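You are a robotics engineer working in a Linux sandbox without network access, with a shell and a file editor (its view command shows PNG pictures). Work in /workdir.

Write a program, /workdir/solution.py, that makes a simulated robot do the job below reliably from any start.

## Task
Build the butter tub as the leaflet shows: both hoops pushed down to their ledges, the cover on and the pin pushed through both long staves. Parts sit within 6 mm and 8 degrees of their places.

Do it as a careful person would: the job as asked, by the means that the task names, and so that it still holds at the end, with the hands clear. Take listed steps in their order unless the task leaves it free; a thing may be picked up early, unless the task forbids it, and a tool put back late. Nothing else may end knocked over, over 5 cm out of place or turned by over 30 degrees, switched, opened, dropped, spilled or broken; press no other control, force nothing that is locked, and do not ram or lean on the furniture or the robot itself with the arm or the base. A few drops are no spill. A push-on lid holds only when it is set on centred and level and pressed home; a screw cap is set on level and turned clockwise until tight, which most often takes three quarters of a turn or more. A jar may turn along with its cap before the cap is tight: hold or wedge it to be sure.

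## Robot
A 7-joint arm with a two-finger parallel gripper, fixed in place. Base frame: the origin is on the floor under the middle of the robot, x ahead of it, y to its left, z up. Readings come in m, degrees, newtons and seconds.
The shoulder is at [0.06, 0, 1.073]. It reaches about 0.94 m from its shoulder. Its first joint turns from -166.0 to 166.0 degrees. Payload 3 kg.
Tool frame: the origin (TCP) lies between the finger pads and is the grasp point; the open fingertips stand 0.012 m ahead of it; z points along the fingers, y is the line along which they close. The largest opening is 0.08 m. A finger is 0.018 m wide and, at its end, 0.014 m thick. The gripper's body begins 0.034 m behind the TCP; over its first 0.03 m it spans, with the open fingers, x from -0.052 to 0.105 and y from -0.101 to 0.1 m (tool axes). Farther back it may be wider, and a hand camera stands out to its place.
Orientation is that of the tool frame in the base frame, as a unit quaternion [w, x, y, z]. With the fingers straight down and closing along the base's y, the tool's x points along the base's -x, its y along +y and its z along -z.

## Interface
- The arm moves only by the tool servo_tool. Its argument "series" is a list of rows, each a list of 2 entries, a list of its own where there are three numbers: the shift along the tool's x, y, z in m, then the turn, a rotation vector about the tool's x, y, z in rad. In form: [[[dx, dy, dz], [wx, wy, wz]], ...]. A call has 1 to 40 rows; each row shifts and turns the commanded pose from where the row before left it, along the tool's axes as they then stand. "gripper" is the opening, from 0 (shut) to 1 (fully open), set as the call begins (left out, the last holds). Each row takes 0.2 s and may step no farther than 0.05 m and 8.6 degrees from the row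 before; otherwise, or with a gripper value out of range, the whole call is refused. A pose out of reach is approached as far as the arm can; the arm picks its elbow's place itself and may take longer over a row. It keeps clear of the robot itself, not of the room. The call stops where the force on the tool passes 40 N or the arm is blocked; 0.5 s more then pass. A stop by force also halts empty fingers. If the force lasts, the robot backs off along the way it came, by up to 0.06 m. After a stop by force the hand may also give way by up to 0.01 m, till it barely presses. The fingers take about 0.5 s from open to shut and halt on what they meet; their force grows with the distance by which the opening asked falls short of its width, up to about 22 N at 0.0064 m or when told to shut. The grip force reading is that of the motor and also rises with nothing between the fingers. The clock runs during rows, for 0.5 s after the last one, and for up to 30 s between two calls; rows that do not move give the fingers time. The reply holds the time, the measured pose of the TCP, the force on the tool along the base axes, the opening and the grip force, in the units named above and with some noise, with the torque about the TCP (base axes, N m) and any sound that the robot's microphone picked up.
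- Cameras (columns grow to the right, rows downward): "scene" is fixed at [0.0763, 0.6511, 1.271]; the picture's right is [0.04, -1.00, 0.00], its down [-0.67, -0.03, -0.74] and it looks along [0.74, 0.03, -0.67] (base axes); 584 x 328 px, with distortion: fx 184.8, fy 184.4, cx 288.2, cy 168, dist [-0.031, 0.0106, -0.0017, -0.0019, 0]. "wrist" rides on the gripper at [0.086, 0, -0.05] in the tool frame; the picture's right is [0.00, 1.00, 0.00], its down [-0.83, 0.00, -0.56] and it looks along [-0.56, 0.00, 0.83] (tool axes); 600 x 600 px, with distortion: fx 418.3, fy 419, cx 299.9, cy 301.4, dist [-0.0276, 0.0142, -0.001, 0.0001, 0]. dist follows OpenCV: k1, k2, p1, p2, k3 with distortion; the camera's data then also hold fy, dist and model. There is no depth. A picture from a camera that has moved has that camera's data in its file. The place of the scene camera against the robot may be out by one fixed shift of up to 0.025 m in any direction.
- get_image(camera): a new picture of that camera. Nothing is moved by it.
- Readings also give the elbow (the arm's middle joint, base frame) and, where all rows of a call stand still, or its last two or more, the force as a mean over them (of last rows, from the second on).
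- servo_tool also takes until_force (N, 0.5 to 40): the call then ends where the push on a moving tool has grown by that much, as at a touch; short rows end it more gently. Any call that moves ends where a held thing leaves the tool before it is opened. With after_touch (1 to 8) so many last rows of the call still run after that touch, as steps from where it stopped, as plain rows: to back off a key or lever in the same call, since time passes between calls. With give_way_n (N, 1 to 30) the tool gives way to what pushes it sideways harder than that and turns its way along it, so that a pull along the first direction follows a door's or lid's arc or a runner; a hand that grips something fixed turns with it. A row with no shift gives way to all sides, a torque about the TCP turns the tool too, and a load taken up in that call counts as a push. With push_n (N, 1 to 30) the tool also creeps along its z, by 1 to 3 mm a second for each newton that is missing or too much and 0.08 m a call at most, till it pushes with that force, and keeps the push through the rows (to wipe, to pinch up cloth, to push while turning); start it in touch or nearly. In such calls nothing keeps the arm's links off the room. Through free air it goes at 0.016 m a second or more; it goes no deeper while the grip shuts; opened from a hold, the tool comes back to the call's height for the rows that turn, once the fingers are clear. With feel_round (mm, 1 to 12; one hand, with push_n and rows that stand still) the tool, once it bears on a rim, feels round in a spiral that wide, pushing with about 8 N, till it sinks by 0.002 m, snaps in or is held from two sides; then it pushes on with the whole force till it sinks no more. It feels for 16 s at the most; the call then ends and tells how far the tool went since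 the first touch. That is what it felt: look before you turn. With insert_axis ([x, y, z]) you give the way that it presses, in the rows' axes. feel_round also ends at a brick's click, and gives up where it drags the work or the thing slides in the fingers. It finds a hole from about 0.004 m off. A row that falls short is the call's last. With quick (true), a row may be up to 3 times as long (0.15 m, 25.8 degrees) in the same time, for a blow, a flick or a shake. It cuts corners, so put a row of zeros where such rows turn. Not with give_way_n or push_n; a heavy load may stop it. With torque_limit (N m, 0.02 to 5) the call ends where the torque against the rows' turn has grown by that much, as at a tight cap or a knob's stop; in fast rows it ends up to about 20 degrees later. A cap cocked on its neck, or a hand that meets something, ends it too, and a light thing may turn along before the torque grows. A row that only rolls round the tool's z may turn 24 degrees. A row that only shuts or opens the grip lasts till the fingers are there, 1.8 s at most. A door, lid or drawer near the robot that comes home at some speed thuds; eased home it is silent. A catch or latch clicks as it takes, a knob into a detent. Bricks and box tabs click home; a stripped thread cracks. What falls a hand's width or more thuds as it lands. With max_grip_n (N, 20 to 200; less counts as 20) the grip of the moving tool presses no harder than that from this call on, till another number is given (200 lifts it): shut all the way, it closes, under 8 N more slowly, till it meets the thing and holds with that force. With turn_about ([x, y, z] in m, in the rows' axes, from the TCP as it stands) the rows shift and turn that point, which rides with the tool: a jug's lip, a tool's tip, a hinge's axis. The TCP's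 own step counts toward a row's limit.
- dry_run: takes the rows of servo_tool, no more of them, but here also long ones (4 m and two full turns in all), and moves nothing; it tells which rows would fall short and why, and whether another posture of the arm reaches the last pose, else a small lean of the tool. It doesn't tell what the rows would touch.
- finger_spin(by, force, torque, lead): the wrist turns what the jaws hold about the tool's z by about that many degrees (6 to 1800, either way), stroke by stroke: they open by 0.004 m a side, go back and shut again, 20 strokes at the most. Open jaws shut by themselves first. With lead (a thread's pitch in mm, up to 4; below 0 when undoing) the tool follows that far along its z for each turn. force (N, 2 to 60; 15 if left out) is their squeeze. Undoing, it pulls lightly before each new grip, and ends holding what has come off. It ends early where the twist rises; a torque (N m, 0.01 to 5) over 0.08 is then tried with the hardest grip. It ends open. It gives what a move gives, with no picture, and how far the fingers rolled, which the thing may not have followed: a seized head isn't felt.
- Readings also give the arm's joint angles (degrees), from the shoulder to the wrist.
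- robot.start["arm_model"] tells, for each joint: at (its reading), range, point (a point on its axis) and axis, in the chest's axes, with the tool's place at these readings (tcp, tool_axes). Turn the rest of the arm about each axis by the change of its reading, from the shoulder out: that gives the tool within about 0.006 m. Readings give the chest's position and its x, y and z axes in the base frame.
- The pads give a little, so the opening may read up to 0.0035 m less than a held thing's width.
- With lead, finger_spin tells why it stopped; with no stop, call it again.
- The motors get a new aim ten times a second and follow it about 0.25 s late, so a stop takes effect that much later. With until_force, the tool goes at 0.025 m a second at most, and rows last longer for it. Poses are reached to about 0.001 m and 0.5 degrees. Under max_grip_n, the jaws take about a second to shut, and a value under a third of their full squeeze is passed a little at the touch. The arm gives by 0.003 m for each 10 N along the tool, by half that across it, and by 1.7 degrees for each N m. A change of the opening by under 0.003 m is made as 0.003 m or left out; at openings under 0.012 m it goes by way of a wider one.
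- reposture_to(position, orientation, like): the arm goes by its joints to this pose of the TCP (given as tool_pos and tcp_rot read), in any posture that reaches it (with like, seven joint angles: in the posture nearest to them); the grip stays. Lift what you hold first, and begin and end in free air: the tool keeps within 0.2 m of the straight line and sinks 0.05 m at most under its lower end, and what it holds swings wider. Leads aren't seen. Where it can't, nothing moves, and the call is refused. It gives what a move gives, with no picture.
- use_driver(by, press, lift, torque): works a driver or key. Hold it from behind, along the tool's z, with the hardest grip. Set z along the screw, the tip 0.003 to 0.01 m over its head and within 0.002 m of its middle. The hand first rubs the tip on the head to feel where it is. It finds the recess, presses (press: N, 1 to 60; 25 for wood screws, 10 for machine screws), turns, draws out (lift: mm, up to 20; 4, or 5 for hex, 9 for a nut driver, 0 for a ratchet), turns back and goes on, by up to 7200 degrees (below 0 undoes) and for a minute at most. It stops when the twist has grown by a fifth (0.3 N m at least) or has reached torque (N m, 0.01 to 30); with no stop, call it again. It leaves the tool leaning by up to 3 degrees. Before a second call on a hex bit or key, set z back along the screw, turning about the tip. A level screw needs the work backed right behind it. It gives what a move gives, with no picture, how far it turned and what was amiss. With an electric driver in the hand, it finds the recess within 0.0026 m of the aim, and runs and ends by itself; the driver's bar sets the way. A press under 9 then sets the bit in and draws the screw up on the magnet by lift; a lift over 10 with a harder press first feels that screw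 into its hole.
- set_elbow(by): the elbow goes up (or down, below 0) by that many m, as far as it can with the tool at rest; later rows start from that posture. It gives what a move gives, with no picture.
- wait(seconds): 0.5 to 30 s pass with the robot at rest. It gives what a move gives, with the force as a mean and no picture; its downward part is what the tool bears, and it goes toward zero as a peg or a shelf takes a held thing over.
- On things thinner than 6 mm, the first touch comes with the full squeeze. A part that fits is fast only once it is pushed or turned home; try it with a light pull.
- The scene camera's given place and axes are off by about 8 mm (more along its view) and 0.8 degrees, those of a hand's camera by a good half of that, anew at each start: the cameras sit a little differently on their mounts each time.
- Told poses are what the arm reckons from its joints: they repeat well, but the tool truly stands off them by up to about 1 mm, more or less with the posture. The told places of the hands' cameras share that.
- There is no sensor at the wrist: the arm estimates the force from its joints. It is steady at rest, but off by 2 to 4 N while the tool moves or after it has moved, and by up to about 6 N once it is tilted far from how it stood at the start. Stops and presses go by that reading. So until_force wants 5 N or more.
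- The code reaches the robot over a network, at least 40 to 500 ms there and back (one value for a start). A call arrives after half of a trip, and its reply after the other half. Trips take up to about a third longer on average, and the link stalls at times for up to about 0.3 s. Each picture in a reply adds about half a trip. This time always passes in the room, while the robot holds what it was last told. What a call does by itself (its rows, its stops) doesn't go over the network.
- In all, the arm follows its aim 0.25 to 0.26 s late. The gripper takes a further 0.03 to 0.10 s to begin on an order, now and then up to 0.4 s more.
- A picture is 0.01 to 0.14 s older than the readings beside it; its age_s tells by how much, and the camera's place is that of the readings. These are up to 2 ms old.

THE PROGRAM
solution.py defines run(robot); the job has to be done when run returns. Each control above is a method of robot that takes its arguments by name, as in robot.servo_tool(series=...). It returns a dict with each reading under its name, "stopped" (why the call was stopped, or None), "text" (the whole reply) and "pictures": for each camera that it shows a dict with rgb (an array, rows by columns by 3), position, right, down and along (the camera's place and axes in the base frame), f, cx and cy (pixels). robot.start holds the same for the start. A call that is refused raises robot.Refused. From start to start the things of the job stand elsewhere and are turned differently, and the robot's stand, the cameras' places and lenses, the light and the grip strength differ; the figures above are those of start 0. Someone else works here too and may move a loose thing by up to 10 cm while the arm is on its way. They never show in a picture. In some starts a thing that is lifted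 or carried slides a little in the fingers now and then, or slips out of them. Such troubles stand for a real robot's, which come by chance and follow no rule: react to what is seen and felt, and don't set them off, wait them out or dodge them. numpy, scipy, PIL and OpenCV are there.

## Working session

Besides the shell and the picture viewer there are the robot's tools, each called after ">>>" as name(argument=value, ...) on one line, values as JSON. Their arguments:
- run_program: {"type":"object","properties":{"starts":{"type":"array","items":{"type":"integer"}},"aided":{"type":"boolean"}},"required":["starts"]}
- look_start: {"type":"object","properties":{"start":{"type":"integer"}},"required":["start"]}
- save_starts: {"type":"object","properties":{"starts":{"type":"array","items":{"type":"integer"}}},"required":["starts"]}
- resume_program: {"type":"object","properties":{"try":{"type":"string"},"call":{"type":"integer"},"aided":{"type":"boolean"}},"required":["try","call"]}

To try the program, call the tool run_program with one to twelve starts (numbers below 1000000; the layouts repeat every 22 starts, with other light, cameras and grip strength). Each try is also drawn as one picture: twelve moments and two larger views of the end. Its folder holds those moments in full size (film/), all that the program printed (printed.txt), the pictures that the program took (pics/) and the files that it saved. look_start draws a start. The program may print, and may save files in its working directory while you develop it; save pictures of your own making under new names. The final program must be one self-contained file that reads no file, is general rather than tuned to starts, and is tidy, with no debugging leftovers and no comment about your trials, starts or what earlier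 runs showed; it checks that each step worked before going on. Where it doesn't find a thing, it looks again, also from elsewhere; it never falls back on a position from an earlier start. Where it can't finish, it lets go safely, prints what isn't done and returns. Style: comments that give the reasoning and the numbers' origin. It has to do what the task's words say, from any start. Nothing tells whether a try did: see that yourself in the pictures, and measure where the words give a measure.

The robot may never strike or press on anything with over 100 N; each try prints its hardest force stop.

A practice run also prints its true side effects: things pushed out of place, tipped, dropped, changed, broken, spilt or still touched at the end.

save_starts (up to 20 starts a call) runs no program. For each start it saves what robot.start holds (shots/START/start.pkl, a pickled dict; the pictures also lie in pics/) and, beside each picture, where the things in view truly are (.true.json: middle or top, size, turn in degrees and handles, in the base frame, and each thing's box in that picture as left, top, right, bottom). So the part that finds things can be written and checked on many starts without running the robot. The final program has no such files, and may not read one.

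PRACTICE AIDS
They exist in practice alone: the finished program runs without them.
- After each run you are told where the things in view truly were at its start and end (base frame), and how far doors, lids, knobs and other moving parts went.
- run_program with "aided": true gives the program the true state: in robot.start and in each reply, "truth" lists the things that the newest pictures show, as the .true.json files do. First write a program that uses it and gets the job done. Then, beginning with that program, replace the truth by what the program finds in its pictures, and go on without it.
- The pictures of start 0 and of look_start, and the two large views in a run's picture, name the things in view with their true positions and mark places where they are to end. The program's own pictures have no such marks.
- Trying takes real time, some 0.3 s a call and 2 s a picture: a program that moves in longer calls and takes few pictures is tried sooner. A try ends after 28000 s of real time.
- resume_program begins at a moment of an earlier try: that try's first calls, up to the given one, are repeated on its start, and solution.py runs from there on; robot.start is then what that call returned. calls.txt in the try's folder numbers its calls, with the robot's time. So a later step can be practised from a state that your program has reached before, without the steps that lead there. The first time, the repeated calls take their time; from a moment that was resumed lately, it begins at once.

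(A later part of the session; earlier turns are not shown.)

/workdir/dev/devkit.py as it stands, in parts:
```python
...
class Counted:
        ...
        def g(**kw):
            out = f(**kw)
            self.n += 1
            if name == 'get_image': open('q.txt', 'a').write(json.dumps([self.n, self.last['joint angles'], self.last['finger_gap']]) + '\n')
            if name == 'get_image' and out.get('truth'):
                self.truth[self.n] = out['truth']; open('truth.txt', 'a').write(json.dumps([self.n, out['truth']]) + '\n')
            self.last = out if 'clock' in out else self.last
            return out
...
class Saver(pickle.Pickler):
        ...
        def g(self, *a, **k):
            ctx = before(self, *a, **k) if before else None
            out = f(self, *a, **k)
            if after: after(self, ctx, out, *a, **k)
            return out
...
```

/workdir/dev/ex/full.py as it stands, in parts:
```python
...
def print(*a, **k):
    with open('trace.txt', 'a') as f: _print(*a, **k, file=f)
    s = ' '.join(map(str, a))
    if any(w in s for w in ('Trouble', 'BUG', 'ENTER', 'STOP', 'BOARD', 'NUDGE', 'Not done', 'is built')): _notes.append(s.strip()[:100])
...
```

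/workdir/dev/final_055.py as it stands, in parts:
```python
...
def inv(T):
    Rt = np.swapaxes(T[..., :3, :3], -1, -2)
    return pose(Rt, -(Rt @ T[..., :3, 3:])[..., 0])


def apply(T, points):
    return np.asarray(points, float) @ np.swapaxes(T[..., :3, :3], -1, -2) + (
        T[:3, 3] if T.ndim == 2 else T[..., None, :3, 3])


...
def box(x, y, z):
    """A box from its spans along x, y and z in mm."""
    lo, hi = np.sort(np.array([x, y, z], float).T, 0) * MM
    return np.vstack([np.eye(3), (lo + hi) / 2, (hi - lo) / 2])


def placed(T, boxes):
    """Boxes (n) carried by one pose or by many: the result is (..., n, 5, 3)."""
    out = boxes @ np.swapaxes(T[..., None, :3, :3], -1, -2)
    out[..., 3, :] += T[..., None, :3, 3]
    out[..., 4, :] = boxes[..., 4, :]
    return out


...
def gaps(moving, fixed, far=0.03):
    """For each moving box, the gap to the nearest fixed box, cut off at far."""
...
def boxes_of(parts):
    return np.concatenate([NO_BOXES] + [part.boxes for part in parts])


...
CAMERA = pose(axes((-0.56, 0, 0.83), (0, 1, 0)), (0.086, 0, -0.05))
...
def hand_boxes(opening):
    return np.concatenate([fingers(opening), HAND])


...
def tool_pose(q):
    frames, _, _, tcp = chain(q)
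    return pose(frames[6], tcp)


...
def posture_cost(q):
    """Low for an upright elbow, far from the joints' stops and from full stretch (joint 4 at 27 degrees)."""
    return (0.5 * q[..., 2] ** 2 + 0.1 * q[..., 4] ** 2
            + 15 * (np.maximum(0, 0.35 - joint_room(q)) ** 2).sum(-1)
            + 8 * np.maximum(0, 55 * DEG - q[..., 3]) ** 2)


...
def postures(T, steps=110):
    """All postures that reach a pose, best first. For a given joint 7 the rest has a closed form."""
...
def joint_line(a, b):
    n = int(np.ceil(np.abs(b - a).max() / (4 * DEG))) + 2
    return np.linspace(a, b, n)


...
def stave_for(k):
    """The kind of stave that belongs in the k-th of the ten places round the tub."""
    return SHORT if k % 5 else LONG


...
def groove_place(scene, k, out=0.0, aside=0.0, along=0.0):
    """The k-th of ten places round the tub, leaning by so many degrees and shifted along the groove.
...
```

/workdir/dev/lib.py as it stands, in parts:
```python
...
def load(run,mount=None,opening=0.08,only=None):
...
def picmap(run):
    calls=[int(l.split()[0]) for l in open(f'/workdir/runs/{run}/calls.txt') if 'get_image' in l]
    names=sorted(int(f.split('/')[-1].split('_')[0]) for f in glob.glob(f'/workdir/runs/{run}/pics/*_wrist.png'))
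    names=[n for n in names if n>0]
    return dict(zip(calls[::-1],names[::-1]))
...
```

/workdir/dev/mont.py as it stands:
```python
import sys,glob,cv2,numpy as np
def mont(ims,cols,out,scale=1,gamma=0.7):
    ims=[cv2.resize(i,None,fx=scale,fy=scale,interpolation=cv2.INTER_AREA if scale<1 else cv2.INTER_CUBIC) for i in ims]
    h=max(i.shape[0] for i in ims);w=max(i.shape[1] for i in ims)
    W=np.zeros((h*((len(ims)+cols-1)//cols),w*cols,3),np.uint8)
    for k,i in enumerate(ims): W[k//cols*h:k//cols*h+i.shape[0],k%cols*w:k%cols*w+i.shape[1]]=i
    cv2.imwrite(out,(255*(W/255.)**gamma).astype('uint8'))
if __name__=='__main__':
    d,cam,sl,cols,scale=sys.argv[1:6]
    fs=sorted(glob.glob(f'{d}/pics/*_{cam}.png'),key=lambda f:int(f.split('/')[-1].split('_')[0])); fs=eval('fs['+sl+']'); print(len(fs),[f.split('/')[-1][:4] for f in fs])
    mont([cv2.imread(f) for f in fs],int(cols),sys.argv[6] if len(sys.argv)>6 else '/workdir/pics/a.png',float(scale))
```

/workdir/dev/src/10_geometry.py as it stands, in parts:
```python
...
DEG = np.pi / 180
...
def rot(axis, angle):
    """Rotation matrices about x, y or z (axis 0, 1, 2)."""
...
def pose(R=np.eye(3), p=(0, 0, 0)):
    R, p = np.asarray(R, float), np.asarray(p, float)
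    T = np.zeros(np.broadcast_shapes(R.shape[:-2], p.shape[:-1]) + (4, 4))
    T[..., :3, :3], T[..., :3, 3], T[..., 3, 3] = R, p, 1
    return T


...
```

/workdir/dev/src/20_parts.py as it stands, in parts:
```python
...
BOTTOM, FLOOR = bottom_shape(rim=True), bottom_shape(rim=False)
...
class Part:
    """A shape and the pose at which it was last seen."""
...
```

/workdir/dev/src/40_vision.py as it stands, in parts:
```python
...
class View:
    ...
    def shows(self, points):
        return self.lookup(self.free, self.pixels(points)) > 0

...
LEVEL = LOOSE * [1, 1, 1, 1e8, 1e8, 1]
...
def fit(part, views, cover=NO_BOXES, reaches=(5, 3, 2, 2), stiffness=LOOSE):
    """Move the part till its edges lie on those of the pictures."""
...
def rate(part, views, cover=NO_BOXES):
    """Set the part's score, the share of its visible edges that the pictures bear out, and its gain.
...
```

View /workdir/pics/a.png

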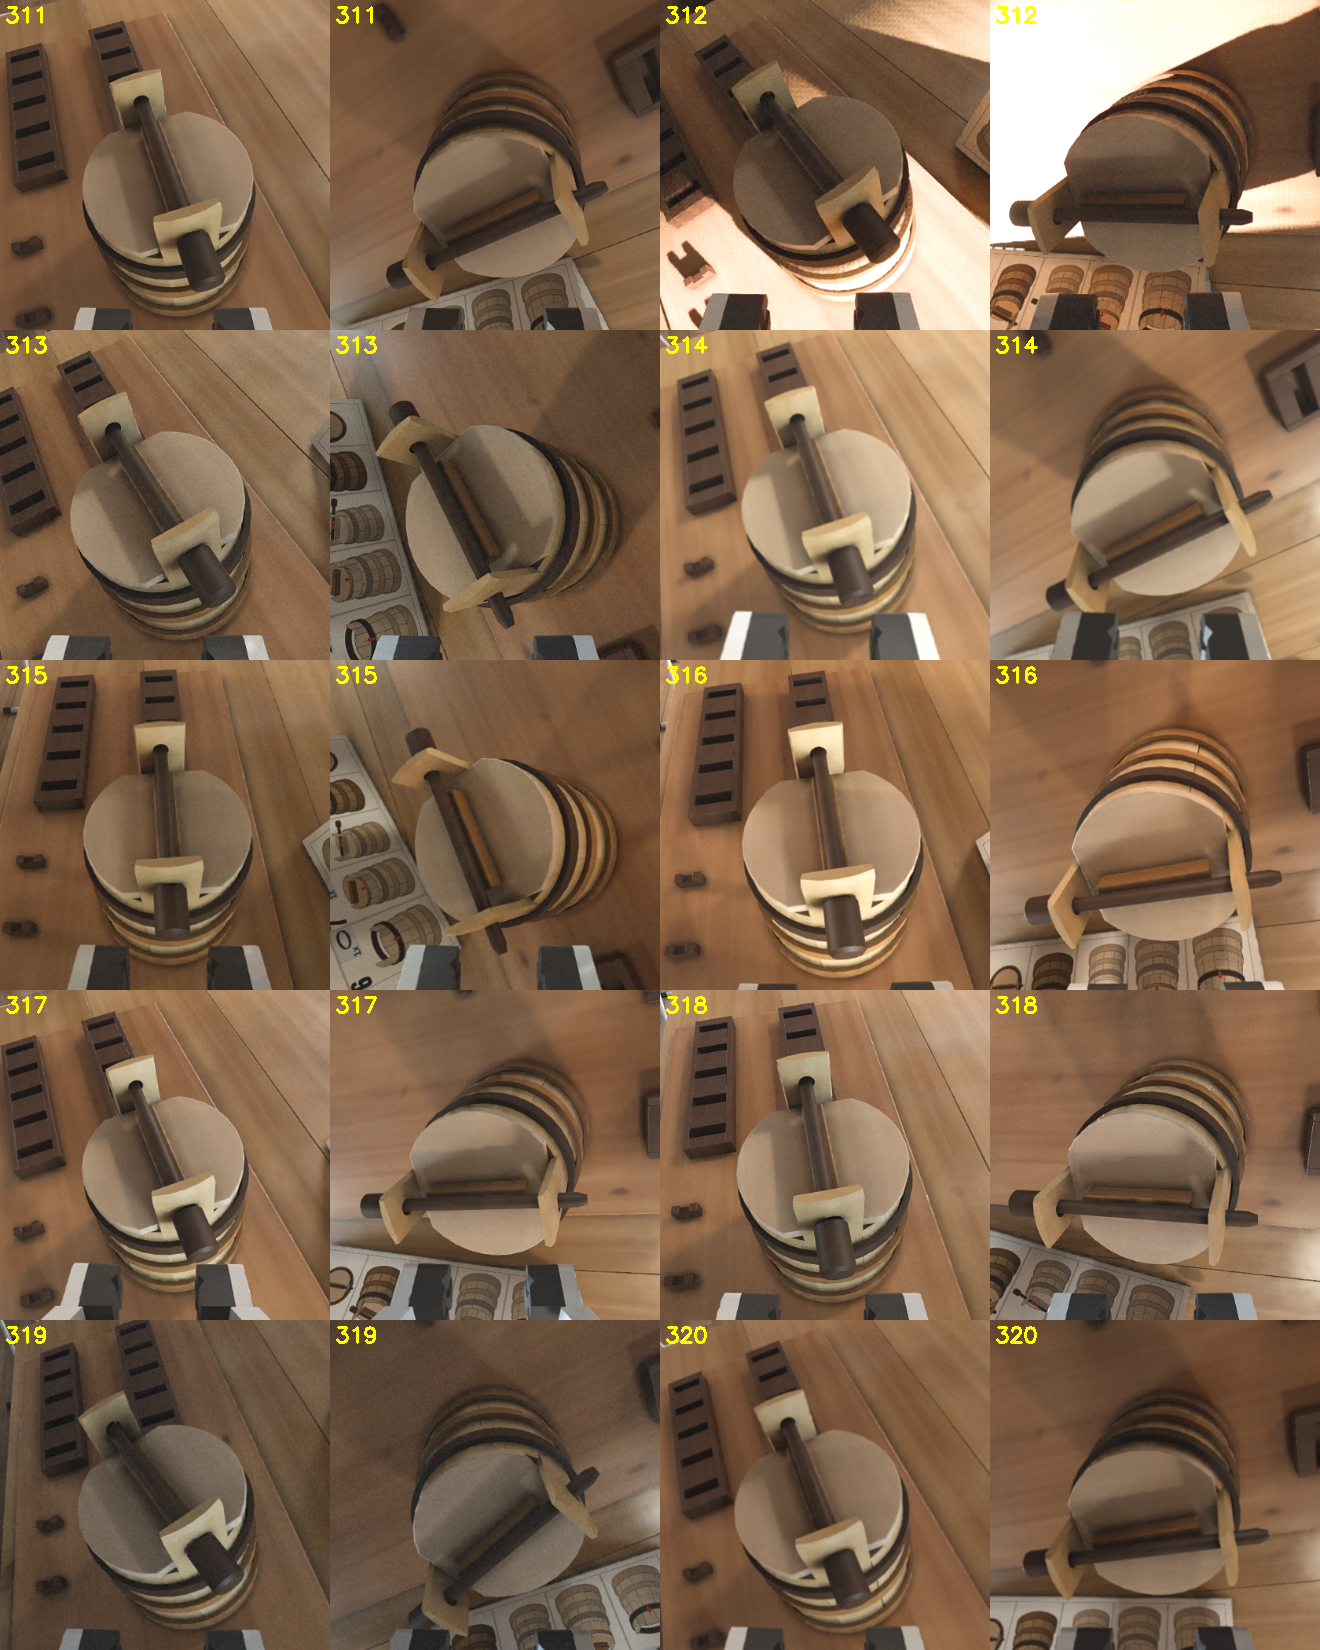

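```bash
cd /workdir/dev; cat > t5.py <<'EOF'
from lib import *
run='055_start319'; m=picmap(run); calls=sorted(m)
T0=pose(rot(2,-45*DEG),(0.488,0.361,0.7297)); T1=pose(rot(2,-25*DEG),(0.514,0.330,0.7297))
times={int(l.split()[0]):float(l.split()[1]) for l in open(f'/workdir/runs/{run}/calls.txt')}
for c in calls:
    if c>900: break
    v=load(run,opening=0.03,only=[m[c]])[0]
    if not v.shows(T0[:3,3]): continue
    out=[]
    for T in (T0,T1):
        p=rate(fit(Part(BOTTOM,T.copy()),[v],reaches=(10,7,4,3,2),stiffness=LEVEL),[v]); out.append('%.2f'%p.score)
    print(c,times[c],out,end=' | ')
EOF
python t5.py; grep -v -E "s (servo_tool|get_image|reposture_to)$" ../runs/055_start311/calls.txt ../runs/055_start312/calls.txt ../runs/055_start319/calls.txt | cut -c1-260 | head -60
```

```text
6 7.1 ['0.60', '0.09'] | 10 15.3 ['0.64', '0.08'] | 15 24.7 ['0.60', '0.08'] | 18 29.8 ['0.67', '0.06'] | 21 36.8 ['0.63', '0.07'] | 24 42.4 ['0.66', '0.07'] | 27 47.3 ['0.64', '0.03'] | 30 50.9 ['0.64', '0.05'] | 48 74.2 ['0.68', '0.08'] | 51 79.9 ['0.67', '0.09'] | 57 89.7 ['0.63', '0.11'] | 63 99.9 ['0.53', '0.13'] | 69 107.8 ['0.12', '0.07'] | 81 122.7 ['0.69', '0.08'] | 87 130.7 ['0.68', '0.08'] | 96 142.8 ['0.69', '0.18'] | 99 177.8 ['0.82', '0.04'] | 102 182.7 ['0.30', '0.04'] | 106 190.4 ['0.38', '0.01'] | 113 202.6 ['0.04', '0.07'] | 144 259.7 ['0.06', '0.05'] | 150 275.3 ['0.59', '0.10'] | 153 279.4 ['0.60', '0.08'] | 156 283.9 ['0.59', '0.07'] | 180 323.1 ['0.11', '0.06'] | 186 339.0 ['0.62', '0.08'] | 189 343.3 ['0.56', '0.06'] | 192 347.8 ['0.54', '0.08'] | 199 359.4 ['0.50', '0.08'] | 205 368.3 ['0.57', '0.07'] | 212 379.7 ['0.56', '0.06'] | 217 388.3 ['0.50', '0.06'] | 223 404.1 ['0.52', '0.08'] | 226 408.1 ['0.52', '0.09'] | 229 412.2 ['0.52', '0.04'] | 235 424.1 ['0.54',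 '0.08'] | 261 473.2 ['0.37', '0.09'] | 278 504.1 ['0.46', '0.04'] | 284 520.0 ['0.50', '0.10'] | 287 524.4 ['0.50', '0.07'] | 290 529.0 ['0.28', '0.12'] | 339 618.6 ['0.39', '0.07'] | 345 634.1 ['0.50', '0.08'] | 348 638.2 ['0.34', '0.06'] | 351 642.5 ['0.36', '0.04'] | 402 730.0 ['0.36', '0.06'] | 408 745.7 ['0.39', '0.09'] | 411 749.5 ['0.32', '0.07'] | 414 753.6 ['0.21', '0.09'] | 422 768.0 ['0.16', '0.05'] | 428 781.3 ['0.11', '0.14'] | 435 792.9 ['0.10', '0.05'] | 440 803.5 ['0.32', '0.11'] | 446 815.9 ['0.35', '0.10'] | 465 847.8 ['0.42', '0.09'] | 468 851.6 ['0.33', '0.10'] | 471 855.5 ['0.20', '0.16'] | 477 867.8 ['0.30', '0.04'] | 480 871.9 ['0.38', '0.11'] | 483 875.5 ['0.31', '0.07'] | 536 997.0 ['0.37', '0.09'] | 547 1017.3 ['0.28', '0.03'] | 550 1020.9 ['0.32', '0.04'] | 568 1044.4 ['0.41', '0.04'] | 572 1050.5 ['0.42', '0.07'] | 576 1056.4 ['0.28', '0.10'] | 582 1065.3 ['0.54', '0.14'] | 591 1076.7 ['0.32', '0.13'] | 600 1089.2 ['0.40', '0.11'] | 609 1101.2 ['0.26', '0.14'] | 612 1109.9 ['0.38', '0.07'] | 618 1120.8 ['0.34', '0.04'] | 621 1124.2 ['0.35', '0.05'] | 624 1127.6 ['0.40', '0.06'] | 627 1131.6 ['0.34', '0.06'] | 630 1135.2 ['0.40', '0.07'] | 633 1139.1 ['0.40', '0.06'] | 639 1153.0 ['0.31', '0.10'] | 659 1187.0 ['0.05', '0.31'] | 673 1221.6 ['0.05', '0.25'] | 676 1227.6 ['0.06', '0.34'] | 679 1231.5 ['0.08', '0.41'] | 689 1251.8 ['0.15', '0.35'] | 718 1320.2 ['0.12', '0.22'] | 722 1325.3 ['0.15', '0.19'] | 729 1337.0 ['0.12', '0.20'] | 738 1358.1 ['0.04', '0.30'] | 741 1362.0 ['0.08', '0.33'] | 744 1366.0 ['0.06', '0.38'] | 771 1420.5 ['0.06', '0.18'] | 777 1433.6 ['0.06', '0.16'] | 786 1449.3 ['0.13', '0.15'] | 794 1476.7 ['0.09', '0.25'] | 814 1506.5 ['0.09', '0.15'] | 820 1517.8 ['0.08', '0.30'] | 843 1582.0 ['0.09', '0.17'] | 850 1592.5 ['0.03',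 '0.30'] | 856 1600.2 ['0.09', '0.41'] | 862 1611.9 ['0.06', '0.00'] | 890 1666.0 ['0.05', '0.13'] | 893 1669.3 ['0.06', '0.14'] | 900 1686.9 ['0.09', '0.27'] | 
```

```bash
cd /workdir/dev; sed -n '530,690p' ../runs/055_start319/calls.txt | awk '{printf "%s:%s:%s ", $1,$2,substr($4,1,3)}'; python - <<'EOF'
from lib import *
run='055_start319'; m=picmap(run)
cs=[c for c in sorted(m) if 625<c<690]; print(cs)
ims=[]
for c in cs:
    im=cv2.imread(f'/workdir/runs/{run}/pics/{m[c]:03d}_wrist.png'); cv2.putText(im,str(c),(5,35),0,1.2,(0,0,255),3); ims.append(im)
mont(ims,4,'/workdir/pics/a.png',0.66,0.7)
EOF
```

```text
530:988.6:rep 531:990.2:ser 532:991.3:ser 533:991.7:get 534:995.4:ser 535:996.5:ser 536:997.0:get 537:1000.8:rep 538:1002.7:ser 539:1003.8:ser 540:1004.3:get 541:1006.9:ser 542:1008.1:ser 543:1008.5:get 544:1013.2:ser 545:1015.7:ser 546:1016.9:ser 547:1017.3:get 548:1019.3:ser 549:1020.5:ser 550:1020.9:get 551:1023.1:ser 552:1024.2:ser 553:1024.7:get 554:1026.7:ser 555:1027.8:ser 556:1028.3:get 557:1030.5:ser 558:1031.6:ser 559:1032.1:get 560:1034.1:ser 561:1035.2:ser 562:1035.6:get 563:1038.8:ser 564:1040.0:ser 565:1040.5:get 566:1042.8:ser 567:1044.0:ser 568:1044.4:get 569:1047.3:rep 570:1048.9:ser 571:1050.1:ser 572:1050.5:get 573:1052.4:ser 574:1054.9:rep 575:1056.0:ser 576:1056.4:get 577:1059.2:ser 578:1061.0:ser 579:1061.4:get 580:1063.7:ser 581:1064.8:ser 582:1065.3:get 583:1067.5:ser 584:1068.7:ser 585:1069.1:get 586:1071.3:ser 587:1072.6:ser 588:1073.1:get 589:1075.1:ser 590:1076.2:ser 591:1076.7:get 592:1078.7:ser 593:1079.9:ser 594:1080.3:get 595:1083.5:ser 596:1084.7:ser 597:1085.1:get 598:1087.7:ser 599:1088.8:ser 600:1089.2:get 601:1091.3:ser 602:1092.4:ser 603:1092.9:get 604:1094.9:ser 605:1096.0:ser 606:1096.4:get 607:1099.6:rep 608:1100.7:ser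 609:1101.2:get 610:1108.3:ser 611:1109.5:ser 612:1109.9:get 613:1111.4:ser 614:1114.7:rep 615:1118.0:rep 616:1119.1:ser 617:1120.3:ser 618:1120.8:get 619:1122.6:ser 620:1123.7:ser 621:1124.2:get 622:1126.0:ser 623:1127.2:ser 624:1127.6:get 625:1130.0:ser 626:1131.2:ser 627:1131.6:get 628:1133.6:ser 629:1134.7:ser 630:1135.2:get 631:1137.4:ser 632:1138.6:ser 633:1139.1:get 634:1146.1:ser 635:1147.3:ser 636:1147.7:get 637:1151.3:ser 638:1152.5:ser 639:1153.0:get 640:1155.1:ser 641:1156.4:ser 642:1158.8:rep 643:1160.2:ser 644:1161.3:ser 645:1161.8:get 646:1163.2:ser 647:1166.5:ser 648:1167.9:ser 649:1169.7:ser 650:1171.2:ser 651:1172.3:ser 652:1172.8:get 653:1176.2:ser 654:1178.2:rep 655:1180.8:rep 656:1183.7:rep 657:1185.4:ser 658:1186.6:ser 659:1187.0:get 660:1191.5:ser 661:1194.6:ser 662:1197.7:rep 663:1200.6:rep 664:1205.0:rep 665:1207.6:ser 666:1208.7:ser 667:1209.2:get 668:1213.6:ser 669:1215.0:ser 670:1218.1:ser 671:1220.0:ser 672:1221.2:ser 673:1221.6:get 674:1226.1:rep 675:1227.2:ser 676:1227.6:get 677:1229.8:ser 678:1231.1:ser 679:1231.5:get 680:1237.8:rep 681:1239.5:ser 682:1240.7:ser 683:1241.1:get 684:1243.0:ser 685:1246.0:rep 686:1249.1:rep 687:1250.2:ser 688:1251.3:ser 689:1251.8:get 690:1253.5:ser [627, 630, 633, 636, 639, 645, 652, 659, 667, 673, 676, 679, 683, 689]
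```

View /workdir/pics/a.png

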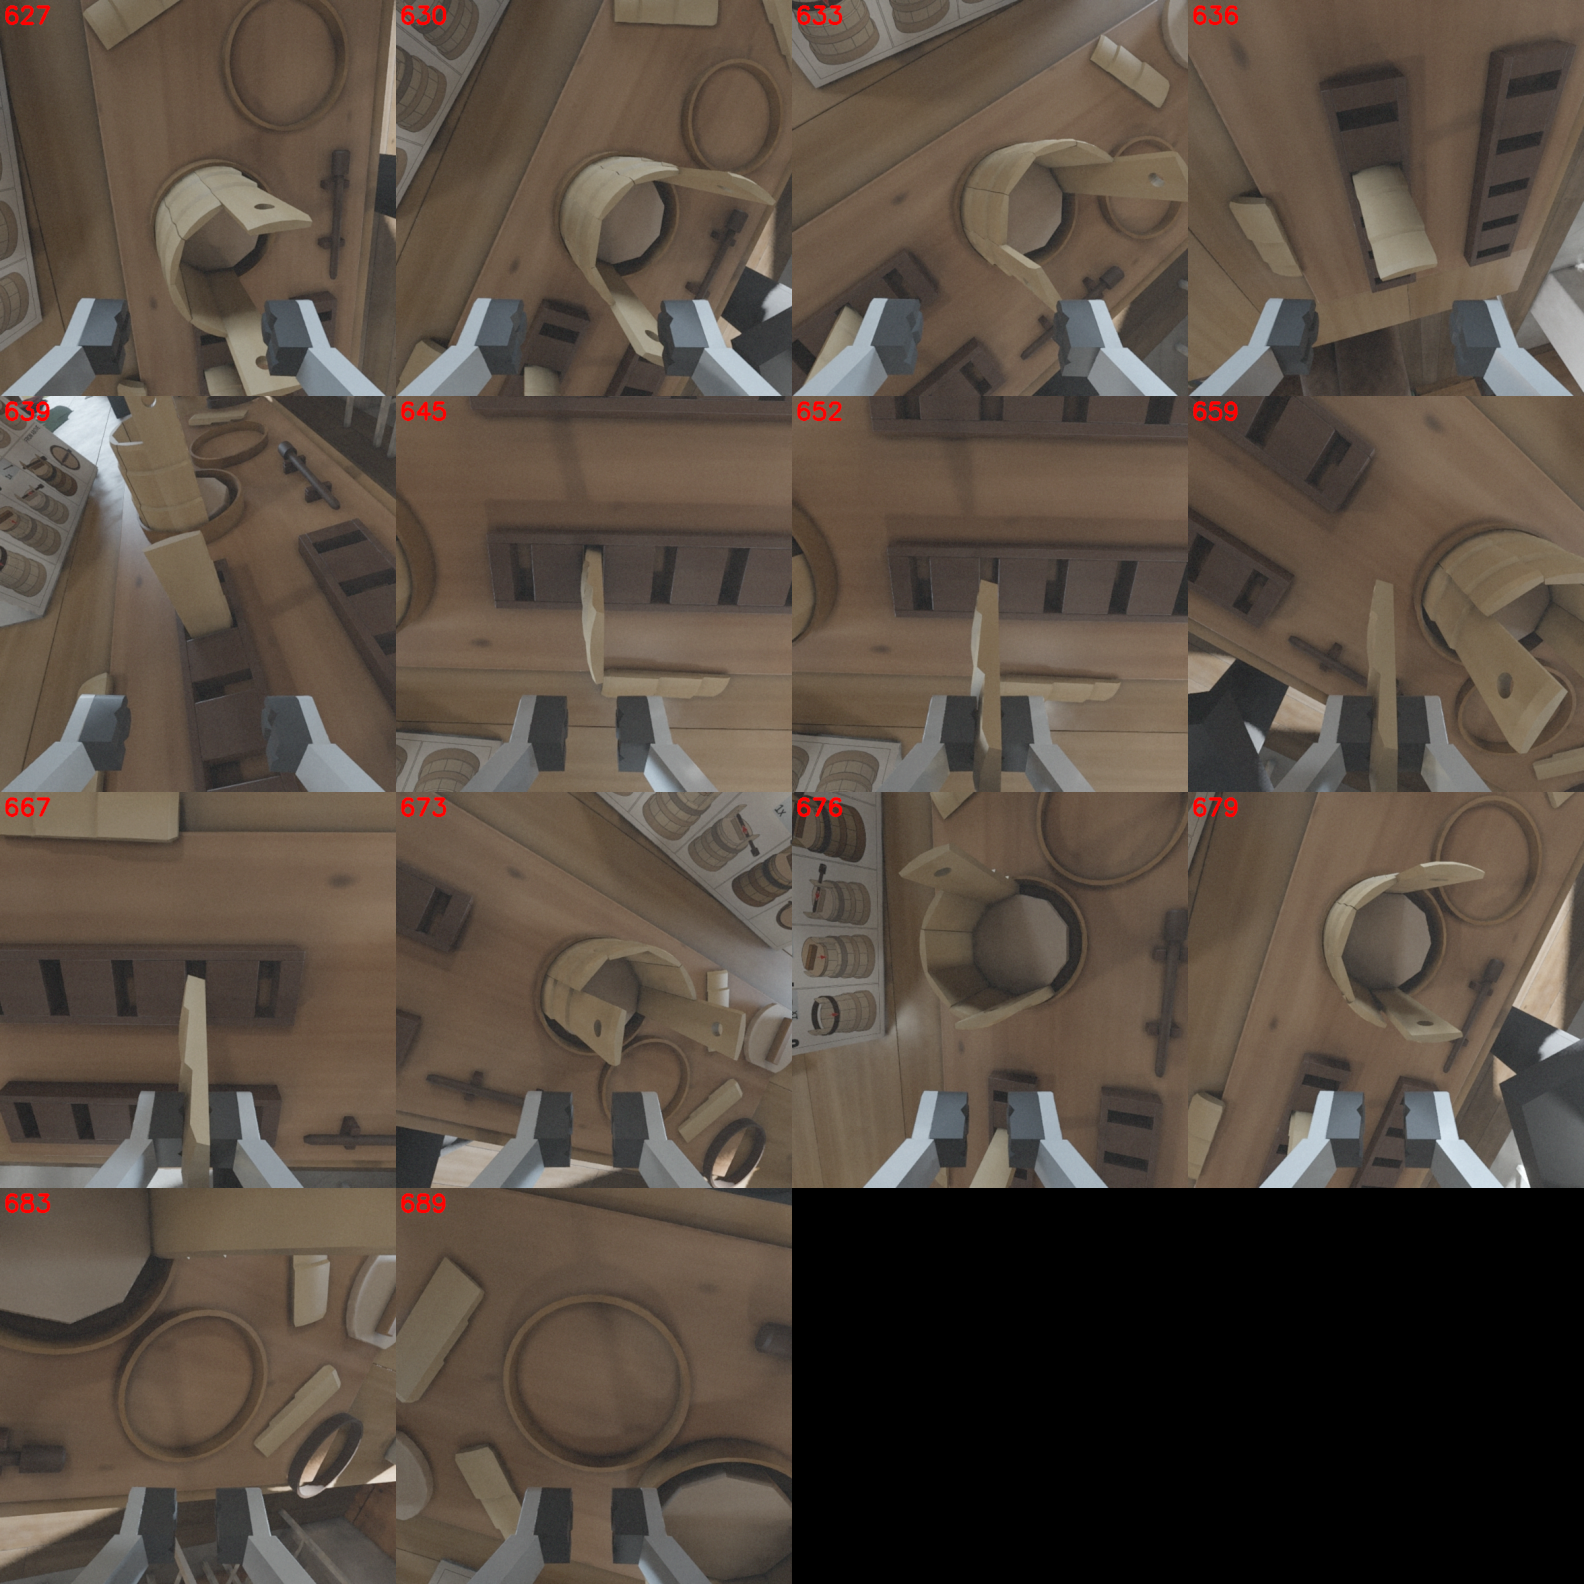

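```bash
cd /workdir/dev; cat > /workdir/solution.py <<'EOF'
def run(robot):
    s = robot.start
    print({k: s.get(k) for k in ('clock', 'tool_pos', 'tcp_rot', 'force', 'joint angles', 'finger_gap', 'stopped')})
    print(s.get('text'))
    for cam in ('scene', 'wrist'):
        r = robot.get_image(camera=cam)
        print([(x['name'], x['centre']) for x in r.get('truth', []) if x['name'] in ('tub bottom', 'long stave')])
EOF
```

```text
(no output)
```

>>> resume_program(try="055_start319", call=654, aided=true)

```text
start 319: the program ran to its end; ended at 1180 s after 2 calls; force stops 0; side effects: tub stave is still touched; picture: runs/056_start319/film.png
truly, at the start (base frame, m): long stave middle [0.264, 0.619, 0.761], turned 45.0 degrees; short stave middle [0.305, 0.544, 0.759], turned 41.0 degrees; short stave middle [0.334, 0.363, 0.792], turned -63.0 degrees; short stave middle [0.354, 0.419, 0.736], turned -66.0 degrees; short stave middle [0.438, 0.535, 0.736], turned -35.0 degrees; long stave middle [0.106, 0.733, 0.727], turned -26.0 degrees; short stave middle [0.27, 0.758, 0.735], turned 73.0 degrees; short stave middle [0.377, 0.652, 0.733], turned 45.0 degrees; short stave middle [0.184, 0.632, 0.756], turned 135.0 degrees; short stave middle [0.167, 0.576, 0.737], turned 141.0 degrees; light hoop middle [0.544, 0.174, 0.738], turned 52.0 degrees; dark hoop middle [0.669, -0.051, 0.737], turned 6.0 degrees; tub cover middle [0.791, 0.133, 0.746], turned 46.0 degrees; locking pin middle [0.365, 0.257, 0.747], turned -45.0 degrees; tub bottom middle [0.488, 0.361, 0.744], turned -45.0 degrees
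truly, at the end (base frame, m): long stave middle [0.532, 0.316, 0.825], turned -45.0 degrees; short stave middle [0.479, 0.422, 0.797], turned 98.0 degrees; short stave middle [0.549, 0.351, 0.797], turned -9.0 degrees; short stave middle [0.639, 0.067, 0.736], turned 63.0 degrees; short stave middle [0.326, 0.475, 1.282], turned -42.0 degrees; long stave middle [0.445, 0.405, 0.825], turned 135.0 degrees; short stave middle [0.693, 0.227, 0.737], turned 73.0 degrees; short stave middle [0.378, 0.653, 0.733], turned 43.0 degrees; short stave middle [0.544, 0.389, 0.797], turned 27.0 degrees; short stave middle [0.517, 0.416, 0.797], turned 62.0 degrees; light hoop middle [0.545, 0.174, 0.738], turned 52.0 degrees; dark hoop middle [0.669, -0.052, 0.737], turned 6.0 degrees; tub cover middle [0.791, 0.133, 0.746], turned 46.0 degrees; locking pin middle [0.365, 0.257, 0.747], turned -45.0 degrees
{'clock': 1178.2, 'tool_pos': [0.3117, 0.4596, 1.3259], 'tcp_rot': [0.068, -0.397, 0.914, 0.052], 'force': [0.8, -1.4, 1.1], 'joint angles': [58.8, -9.9, 2.2, 94.8, 0.3, 85.3, 14.2], 'finger_gap': 0.0074, 'stopped': None}
clock: 1178.2
tool_pos: [0.3117, 0.4596, 1.3259]
tcp_rot: [0.068, -0.397, 0.914, 0.052]
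force: [0.8, -1.4, 1.1]
moment: [0.18, 0.15, 0.05]
finger_gap: 0.0074
finger_force: 29.9
joint angles: [58.8, -9.9, 2.2, 94.8, 0.3, 85.3, 14.2]
elbow: [0.0708, 0.0249, 1.3979]
chest position: [0.0001, 0.0, 1.073]
chest axes: [[1.0, 0.0, 0.0], [0.0, 1.0, 0.0], [0.0, 0.0, 1.0]]
[('long stave', [0.532, 0.316, 0.825]), ('long stave', [0.445, 0.405, 0.825])]
[('long stave', [0.532, 0.316, 0.825]), ('long stave', [0.445, 0.405, 0.825])]
```

```bash
cd /workdir/dev; cp final_055.py ../solution.py; cat > t5.py <<'EOF'
from lib import *
run='055_start319'; m=picmap(run)
T0=pose(rot(2,-45*DEG),(0.488,0.361,0.7297))
class S: pass
s=S(); s.tub=Part(BOTTOM,T0)
staves=[Part(stave_for(k),groove_place(s,k).T) for k in range(6)]
obs=boxes_of(staves)
v=load(run,only=[m[652]])[0]; A=v.told@inv(CAMERA); print(A[:3,3], postures(A)[:1]/DEG)
v=load(run,only=[m[659]])[0]; B=v.told@inv(CAMERA); print(B[:3,3],B[:3,2],B[:3,0], apply(inv(T0),B[:3,3]))
q0=np.array([58.8,-9.9,2.2,94.8,0.3,85.3,14.2])*DEG
tool=np.concatenate([hand_boxes(0.008),[box((-21,21),(-7,7),(-14,112))]])
for q in postures(B)[::6][:12]:
    L=joint_line(q0,q); g=gaps(placed(tool_pose(L),tool),obs,0.1)
    print((q/DEG).round(0),'%.2f'%posture_cost(q),'min gap %.1f'%(g.min()*1e3),np.unravel_index(g.argmin(),g.shape),len(L),'end %.1f'%(g[-1].min()*1e3))
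EOF
python t5.py
```

```text
[0.34   0.5112 0.9016] [[ 57.8848  23.901    2.9182 110.0376   1.7816  57.4144  13.6789]]
[0.4122 0.3747 0.9373] [ 0.0567  0.2123 -0.9755] [0.1413 0.9656 0.2184] [-0.0633 -0.0439  0.2076]
```

```bash
cmp /workdir/dev/final_055.py /workdir/solution.py && echo SAME; wc -l /workdir/solution.py; python -m py_compile /workdir/solution.py && echo COMPILES; grep -n -i -E "open\(|np\.load|pickle|imread|imwrite|truth|\.save\(" /workdir/solution.py | head -20; ls /workdir; ls /workdir/tries 2>/dev/null | tail -15
```

```text
SAME
3488 /workdir/solution.py
COMPILES
2905:    def slide_to_the_open(part):
__pycache__
dev
lsT.py
pics
runs
shots
solution.py
start0
```

```bash
cd /workdir; sed -n 1,80p solution.py; echo ...; tail -120 solution.py
```

```text
"""Builds the butter tub as its leaflet shows: staves, light hoop, dark hoop, cover, pin.

The hand camera is calibrated on the tub's bottom and the racks, and every part is found by fitting
its outline to pictures from several sides. Then one move at a time is planned against boxes round all
that was seen: a part goes to its place, or first to a rack's slot for a new grip, or is slid clear of
its neighbours. Each move is checked by sight and by touch; if it fails, the scene is looked at anew.
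"""

from contextlib import contextmanager
from dataclasses import dataclass
from functools import cached_property, lru_cache, partial
from itertools import islice, product

import cv2
import numpy as np
from scipy.spatial.transform import Rotation

# ------------------------------------------------------------------ geometry
# Lengths are in m and angles in rad unless a name says otherwise. A pose is a
# 4 x 4 matrix. A box is a 5 x 3 array: its three axes, its middle, its half sizes.

MM = 0.001
DEG = np.pi / 180
UP = np.array([0.0, 0.0, 1.0])
norm = np.linalg.norm


def unit(v):
    v = np.asarray(v, float)
    return v / (norm(v, axis=-1, keepdims=True) + 1e-12)


def dot(a, b):
    return np.einsum("...i,...i->...", a, b)


def rot(axis, angle):
    """Rotation matrices about x, y or z (axis 0, 1, 2)."""
    angle = np.asarray(angle, float)
    i, j = (axis + 1) % 3, (axis + 2) % 3
    R = np.zeros(angle.shape + (3, 3))
    R[..., axis, axis] = 1
    R[..., i, i] = R[..., j, j] = np.cos(angle)
    R[..., j, i] = np.sin(angle)
    R[..., i, j] = -R[..., j, i]
    return R


def from_rotvec(w):
    return Rotation.from_rotvec(w).as_matrix()


def to_rotvec(R):
    return Rotation.from_matrix(R).as_rotvec()


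def axes(z, x):
    """The right-handed frame with this z, and its x as near to the given x as can be."""
    z = unit(z)
    y = unit(np.cross(z, x))
    return np.stack([np.cross(y, z), y, z + 0 * y], -1)


def pose(R=np.eye(3), p=(0, 0, 0)):
    R, p = np.asarray(R, float), np.asarray(p, float)
    T = np.zeros(np.broadcast_shapes(R.shape[:-2], p.shape[:-1]) + (4, 4))
    T[..., :3, :3], T[..., :3, 3], T[..., 3, 3] = R, p, 1
    return T


def inv(T):
    Rt = np.swapaxes(T[..., :3, :3], -1, -2)
    return pose(Rt, -(Rt @ T[..., :3, 3:])[..., 0])


def apply(T, points):
    return np.asarray(points, float) @ np.swapaxes(T[..., :3, :3], -1, -2) + (
        T[:3, 3] if T.ndim == 2 else T[..., None, :3, 3])


...
        for choose in (stations, lying_places):
            if hand.part:
                places = choose(scene, hand.part)
                for place in places:
                    place.cost += 10 * norm(place.T[:3, 3] - hand.part.middle)
                with reported():
                    hand.put(places)
        if hand.part:
            hand.put_anyhow()
        if any(scene.missing(shape) > 0 for shape in STAVES):       # what was in the way may be a lost stave
            scene.look_round(scene.tub.middle)
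        self.check_tub()

    def check_tub(self):
        """Look whether the staves stand in their places; in doubt, look again from all sides."""
        scene = self.scene
        scene.sort_out()
        views = scene.look_into_tub()
        doubtful = scene.review_tub(views, 0.3) and LIGHT_HOOP not in scene.built
        on_top = [scene.built[shape] for shape in (COVER, PIN) if shape in scene.built]
        if doubtful or not all(scene.update(part, views) for part in on_top):
            scene.look_round(scene.tub.middle)
        scene.sort_out()

    def straighten_staves(self):
        """A stave that leans inward by over 2.5 degrees is in its neighbour's way, so it is set upright."""
        scene = self.scene
        for k, stave in scene.built.items():
            place = groove_place(scene, k, 0.7)
            if apply(inv(place.T) @ stave.T, stave.shape.height * UP)[0] < -0.045 * stave.shape.height:
                self.hand.straighten(stave, place)

    def next_stave(self):
        """One move toward the next stave of the leaflet."""
        scene = self.scene
        empty = [k for k in ORDER if k not in scene.built]
        shape = stave_for(empty[0])
        goals = [place for k in (empty[:1] if shape is SHORT else empty) if stave_for(k) is shape
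                 for place in groove_places(scene, k)]
        move = (clearing_move(scene) or dismantling_move(scene) or next_move(scene, shape, goals)
                or self.at_a_loss(shape))
        from_tub = move.part in scene.built.values()
        place = self.make(move, goals)
        if from_tub:        # a fallen stave may have leaned on it
            scene.look_round(scene.tub.middle)
        elif place and place.name is not None:
            self.check_tub()
            self.straighten_staves()

    def fit_part(self, shape):
        """One move toward putting a hoop, the cover or the pin on the tub."""
        scene = self.scene
        if shape is PIN:
            scene.look_at_holes()
        goals = final_places(scene, shape)
        if self.make(next_move(scene, shape, goals) or self.at_a_loss(shape), goals) in goals:
            self.check_tub()

    def push_hoop(self, shape):
        """A hoop pushed on one side locks, so it is pushed from four in turn, till it is felt on its ledge on all."""
        scene, heights = self.scene, []
        for sides in 3 * [(234, 252, 270), (54, 72, 90), (306, 288, 270), (126, 108, 90)]:
            heights.append(self.hand.push_hoop(shape, sides))
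            felt = [height for height in heights[-4:] if height is not None]
            if len(heights) >= 4 and felt and max(felt) < 2.5 * MM:
                break
        else:
            raise Trouble(f"the {shape.name} does not go down to its ledge")
        if max(felt) < -4 * MM:
            scene.forget(scene.built[shape])
            scene.look_round(scene.tub.middle)
            raise Trouble(f"the {shape.name} is not on the tub")
        scene.pushed.add(shape)
        for k in range(10):
            scene.built[k].T = groove_place(scene, k, HOOPED_LEAN).T
        self.check_tub()

    def steps_left(self):
        """What the leaflet still asks for, in its order: the words for each step and the way to get on with it."""
        scene = self.scene
        steps = [("finding the parts", scene.survey, self.scene.surveyed),
                 ("the staves", self.next_stave, all(k in scene.built for k in range(10)))]
        for shape in HOOPS + (COVER, PIN):
            steps.append((f"putting the {shape.name} on", partial(self.fit_part, shape), shape in scene.built))
            if shape in HOOPS:
                steps.append((f"pushing the {shape.name} down", partial(self.push_hoop, shape), shape in scene.pushed))
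        return [(words, step) for words, step, done in steps if not done]

    def build(self):
        """The job takes some 30 moves. It is given up after 200, or after 30 without progress."""
        best, idle = np.inf, 0
        for _ in range(200):
            left = self.steps_left()
            still = len(left) - len(self.scene.built)
            best, idle = min(best, still), (idle + 1) * (still >= best)
            if not left or idle > 30:
                break
            with reported():
                # With no progress for long, something may have been misread.
                (self.scene.look_everywhere if idle % 12 == 11 and self.scene.surveyed else left[0][1])()
            with reported():
                self.recover()


@contextmanager
def reported():
    """Whatever goes wrong in a step is told, and the job goes on from a new look."""
    try:
        yield
    except Exception as trouble:
        print(f"{type(trouble).__name__}: {trouble}.")


def run(robot):
    job = Job(robot)
    job.build()
    with reported():
        job.hand.withdraw()
    left = [words for words, _ in job.steps_left()]
    print(f"Not done: {', '.join(left)}." if left else "The tub is built.")
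```

```bash
cd /workdir/runs; ls | tail -14; for d in 055_start3*; do echo "== $d"; cat $d/printed.txt | cut -c1-200; done
```

```text
054_start308
054_start309
054_start324
055_start311
055_start312
055_start313
055_start314
055_start315
055_start316
055_start317
055_start318
055_start319
055_start320
056_start319
== 055_start311
Trouble: the cover slipped out of the fingers.
Trouble: the pin slipped out of the fingers.
The tub is built.
== 055_start312
Trouble: seen closely, the short stave cannot be taken as planned.
Trouble: the short stave slipped out of the fingers.
Trouble: held as it is, the short stave cannot be put there.
Trouble: the short stave slipped out of the fingers.
Trouble: the fingers did not get hold of the short stave.
Trouble: seen closely, the short stave cannot be taken as planned.
Trouble: the light hoop slipped out of the fingers.
The tub is built.
== 055_start313
Trouble: seen closely, the short stave cannot be taken as planned.
Trouble: the short stave slipped out of the fingers.
Trouble: the short stave slipped out of the fingers.
Trouble: the short stave slipped out of the fingers.
Trouble: the short stave slipped out of the fingers.
Trouble: the tub is not where it was.
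Trouble: held as it is, the short stave cannot be put there.
Trouble: the fingers cannot get at the short stave to move it.
Trouble: the short stave was not where it had been seen.
The tub is built.
== 055_start314
Trouble: the long stave slipped out of the fingers.
Trouble: the short stave was not where it had been seen.
Trouble: the short stave was not where it had been seen.
Trouble: the short stave slipped out of the fingers.
Trouble: the short stave was not where it had been seen.
Trouble: the dark hoop seems to have moved.
Trouble: the dark hoop was not where it had been seen.
Trouble: the pin slipped out of the fingers.
The tub is built.
== 055_start315
Trouble: the short stave was not where it had been seen.
Trouble: the short stave was not where it had been seen.
Trouble: the short stave was not where it had been seen.
Trouble: no short stave can be taken.
Trouble: no short stave can be taken.
Trouble: the fingers cannot get at the short stave to move it.
Trouble: the short stave was not where it had been seen.
Trouble: the short stave was not where it had been seen.
Trouble: the short stave was not where it had been seen.
Trouble: the short stave was not where it had been seen.
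The tub is built.
== 055_start316
The tub is built.
== 055_start317
Trouble: held as it is, the short stave cannot be put there.
Trouble: the short stave slipped out of the fingers.
Trouble: held as it is, the short stave cannot be put there.
The tub is built.
== 055_start318
The tub is built.
== 055_start319
Trouble: the short stave slipped out of the fingers.
Trouble: no short stave can be taken.
Trouble: the tub is not where it was.
Trouble: the fingers did not get hold of the short stave.
Trouble: the short stave was not where it had been seen.
Trouble: the fingers did not get hold of the short stave.
Trouble: the short stave was not where it had been seen.
The tub is built.
== 055_start320
The tub is built.
```

```bash
cd /workdir/runs; grep -n -E "^ *(64[4-9]|65[0-9]|66[0-2])\b" 055_start319/calls.txt | cut -c1-260; grep -n "reposture\|def postures\|class Arm\|def swing\|def travel\|def go\b" /workdir/solution.py
```

```text
644:644 1161.3 s servo_tool
645:645 1161.8 s get_image
646:646 1163.2 s servo_tool
647:647 1166.5 s servo_tool
648:648 1167.9 s servo_tool
649:649 1169.7 s servo_tool
650:650 1171.2 s servo_tool
651:651 1172.3 s servo_tool
652:652 1172.8 s get_image
653:653 1176.2 s servo_tool
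654:654 1178.2 s reposture_to
655:655 1180.8 s reposture_to
656:656 1183.7 s reposture_to
657:657 1185.4 s servo_tool
658:658 1186.6 s servo_tool
659:659 1187.0 s get_image
660:660 1191.5 s servo_tool
661:661 1194.6 s servo_tool
662:662 1197.7 s reposture_to
513:def postures(T, steps=110):
1427:class Arm:
1473:    def swing(self, q):
1485:                self.call("reposture_to", self.error @ T, position=T[:3, 3].tolist(), orientation=[w, x, y, z],
1570:def travel(arm, q, goal, tool, obstacles):
3006:    def go(self, q, goal):
```

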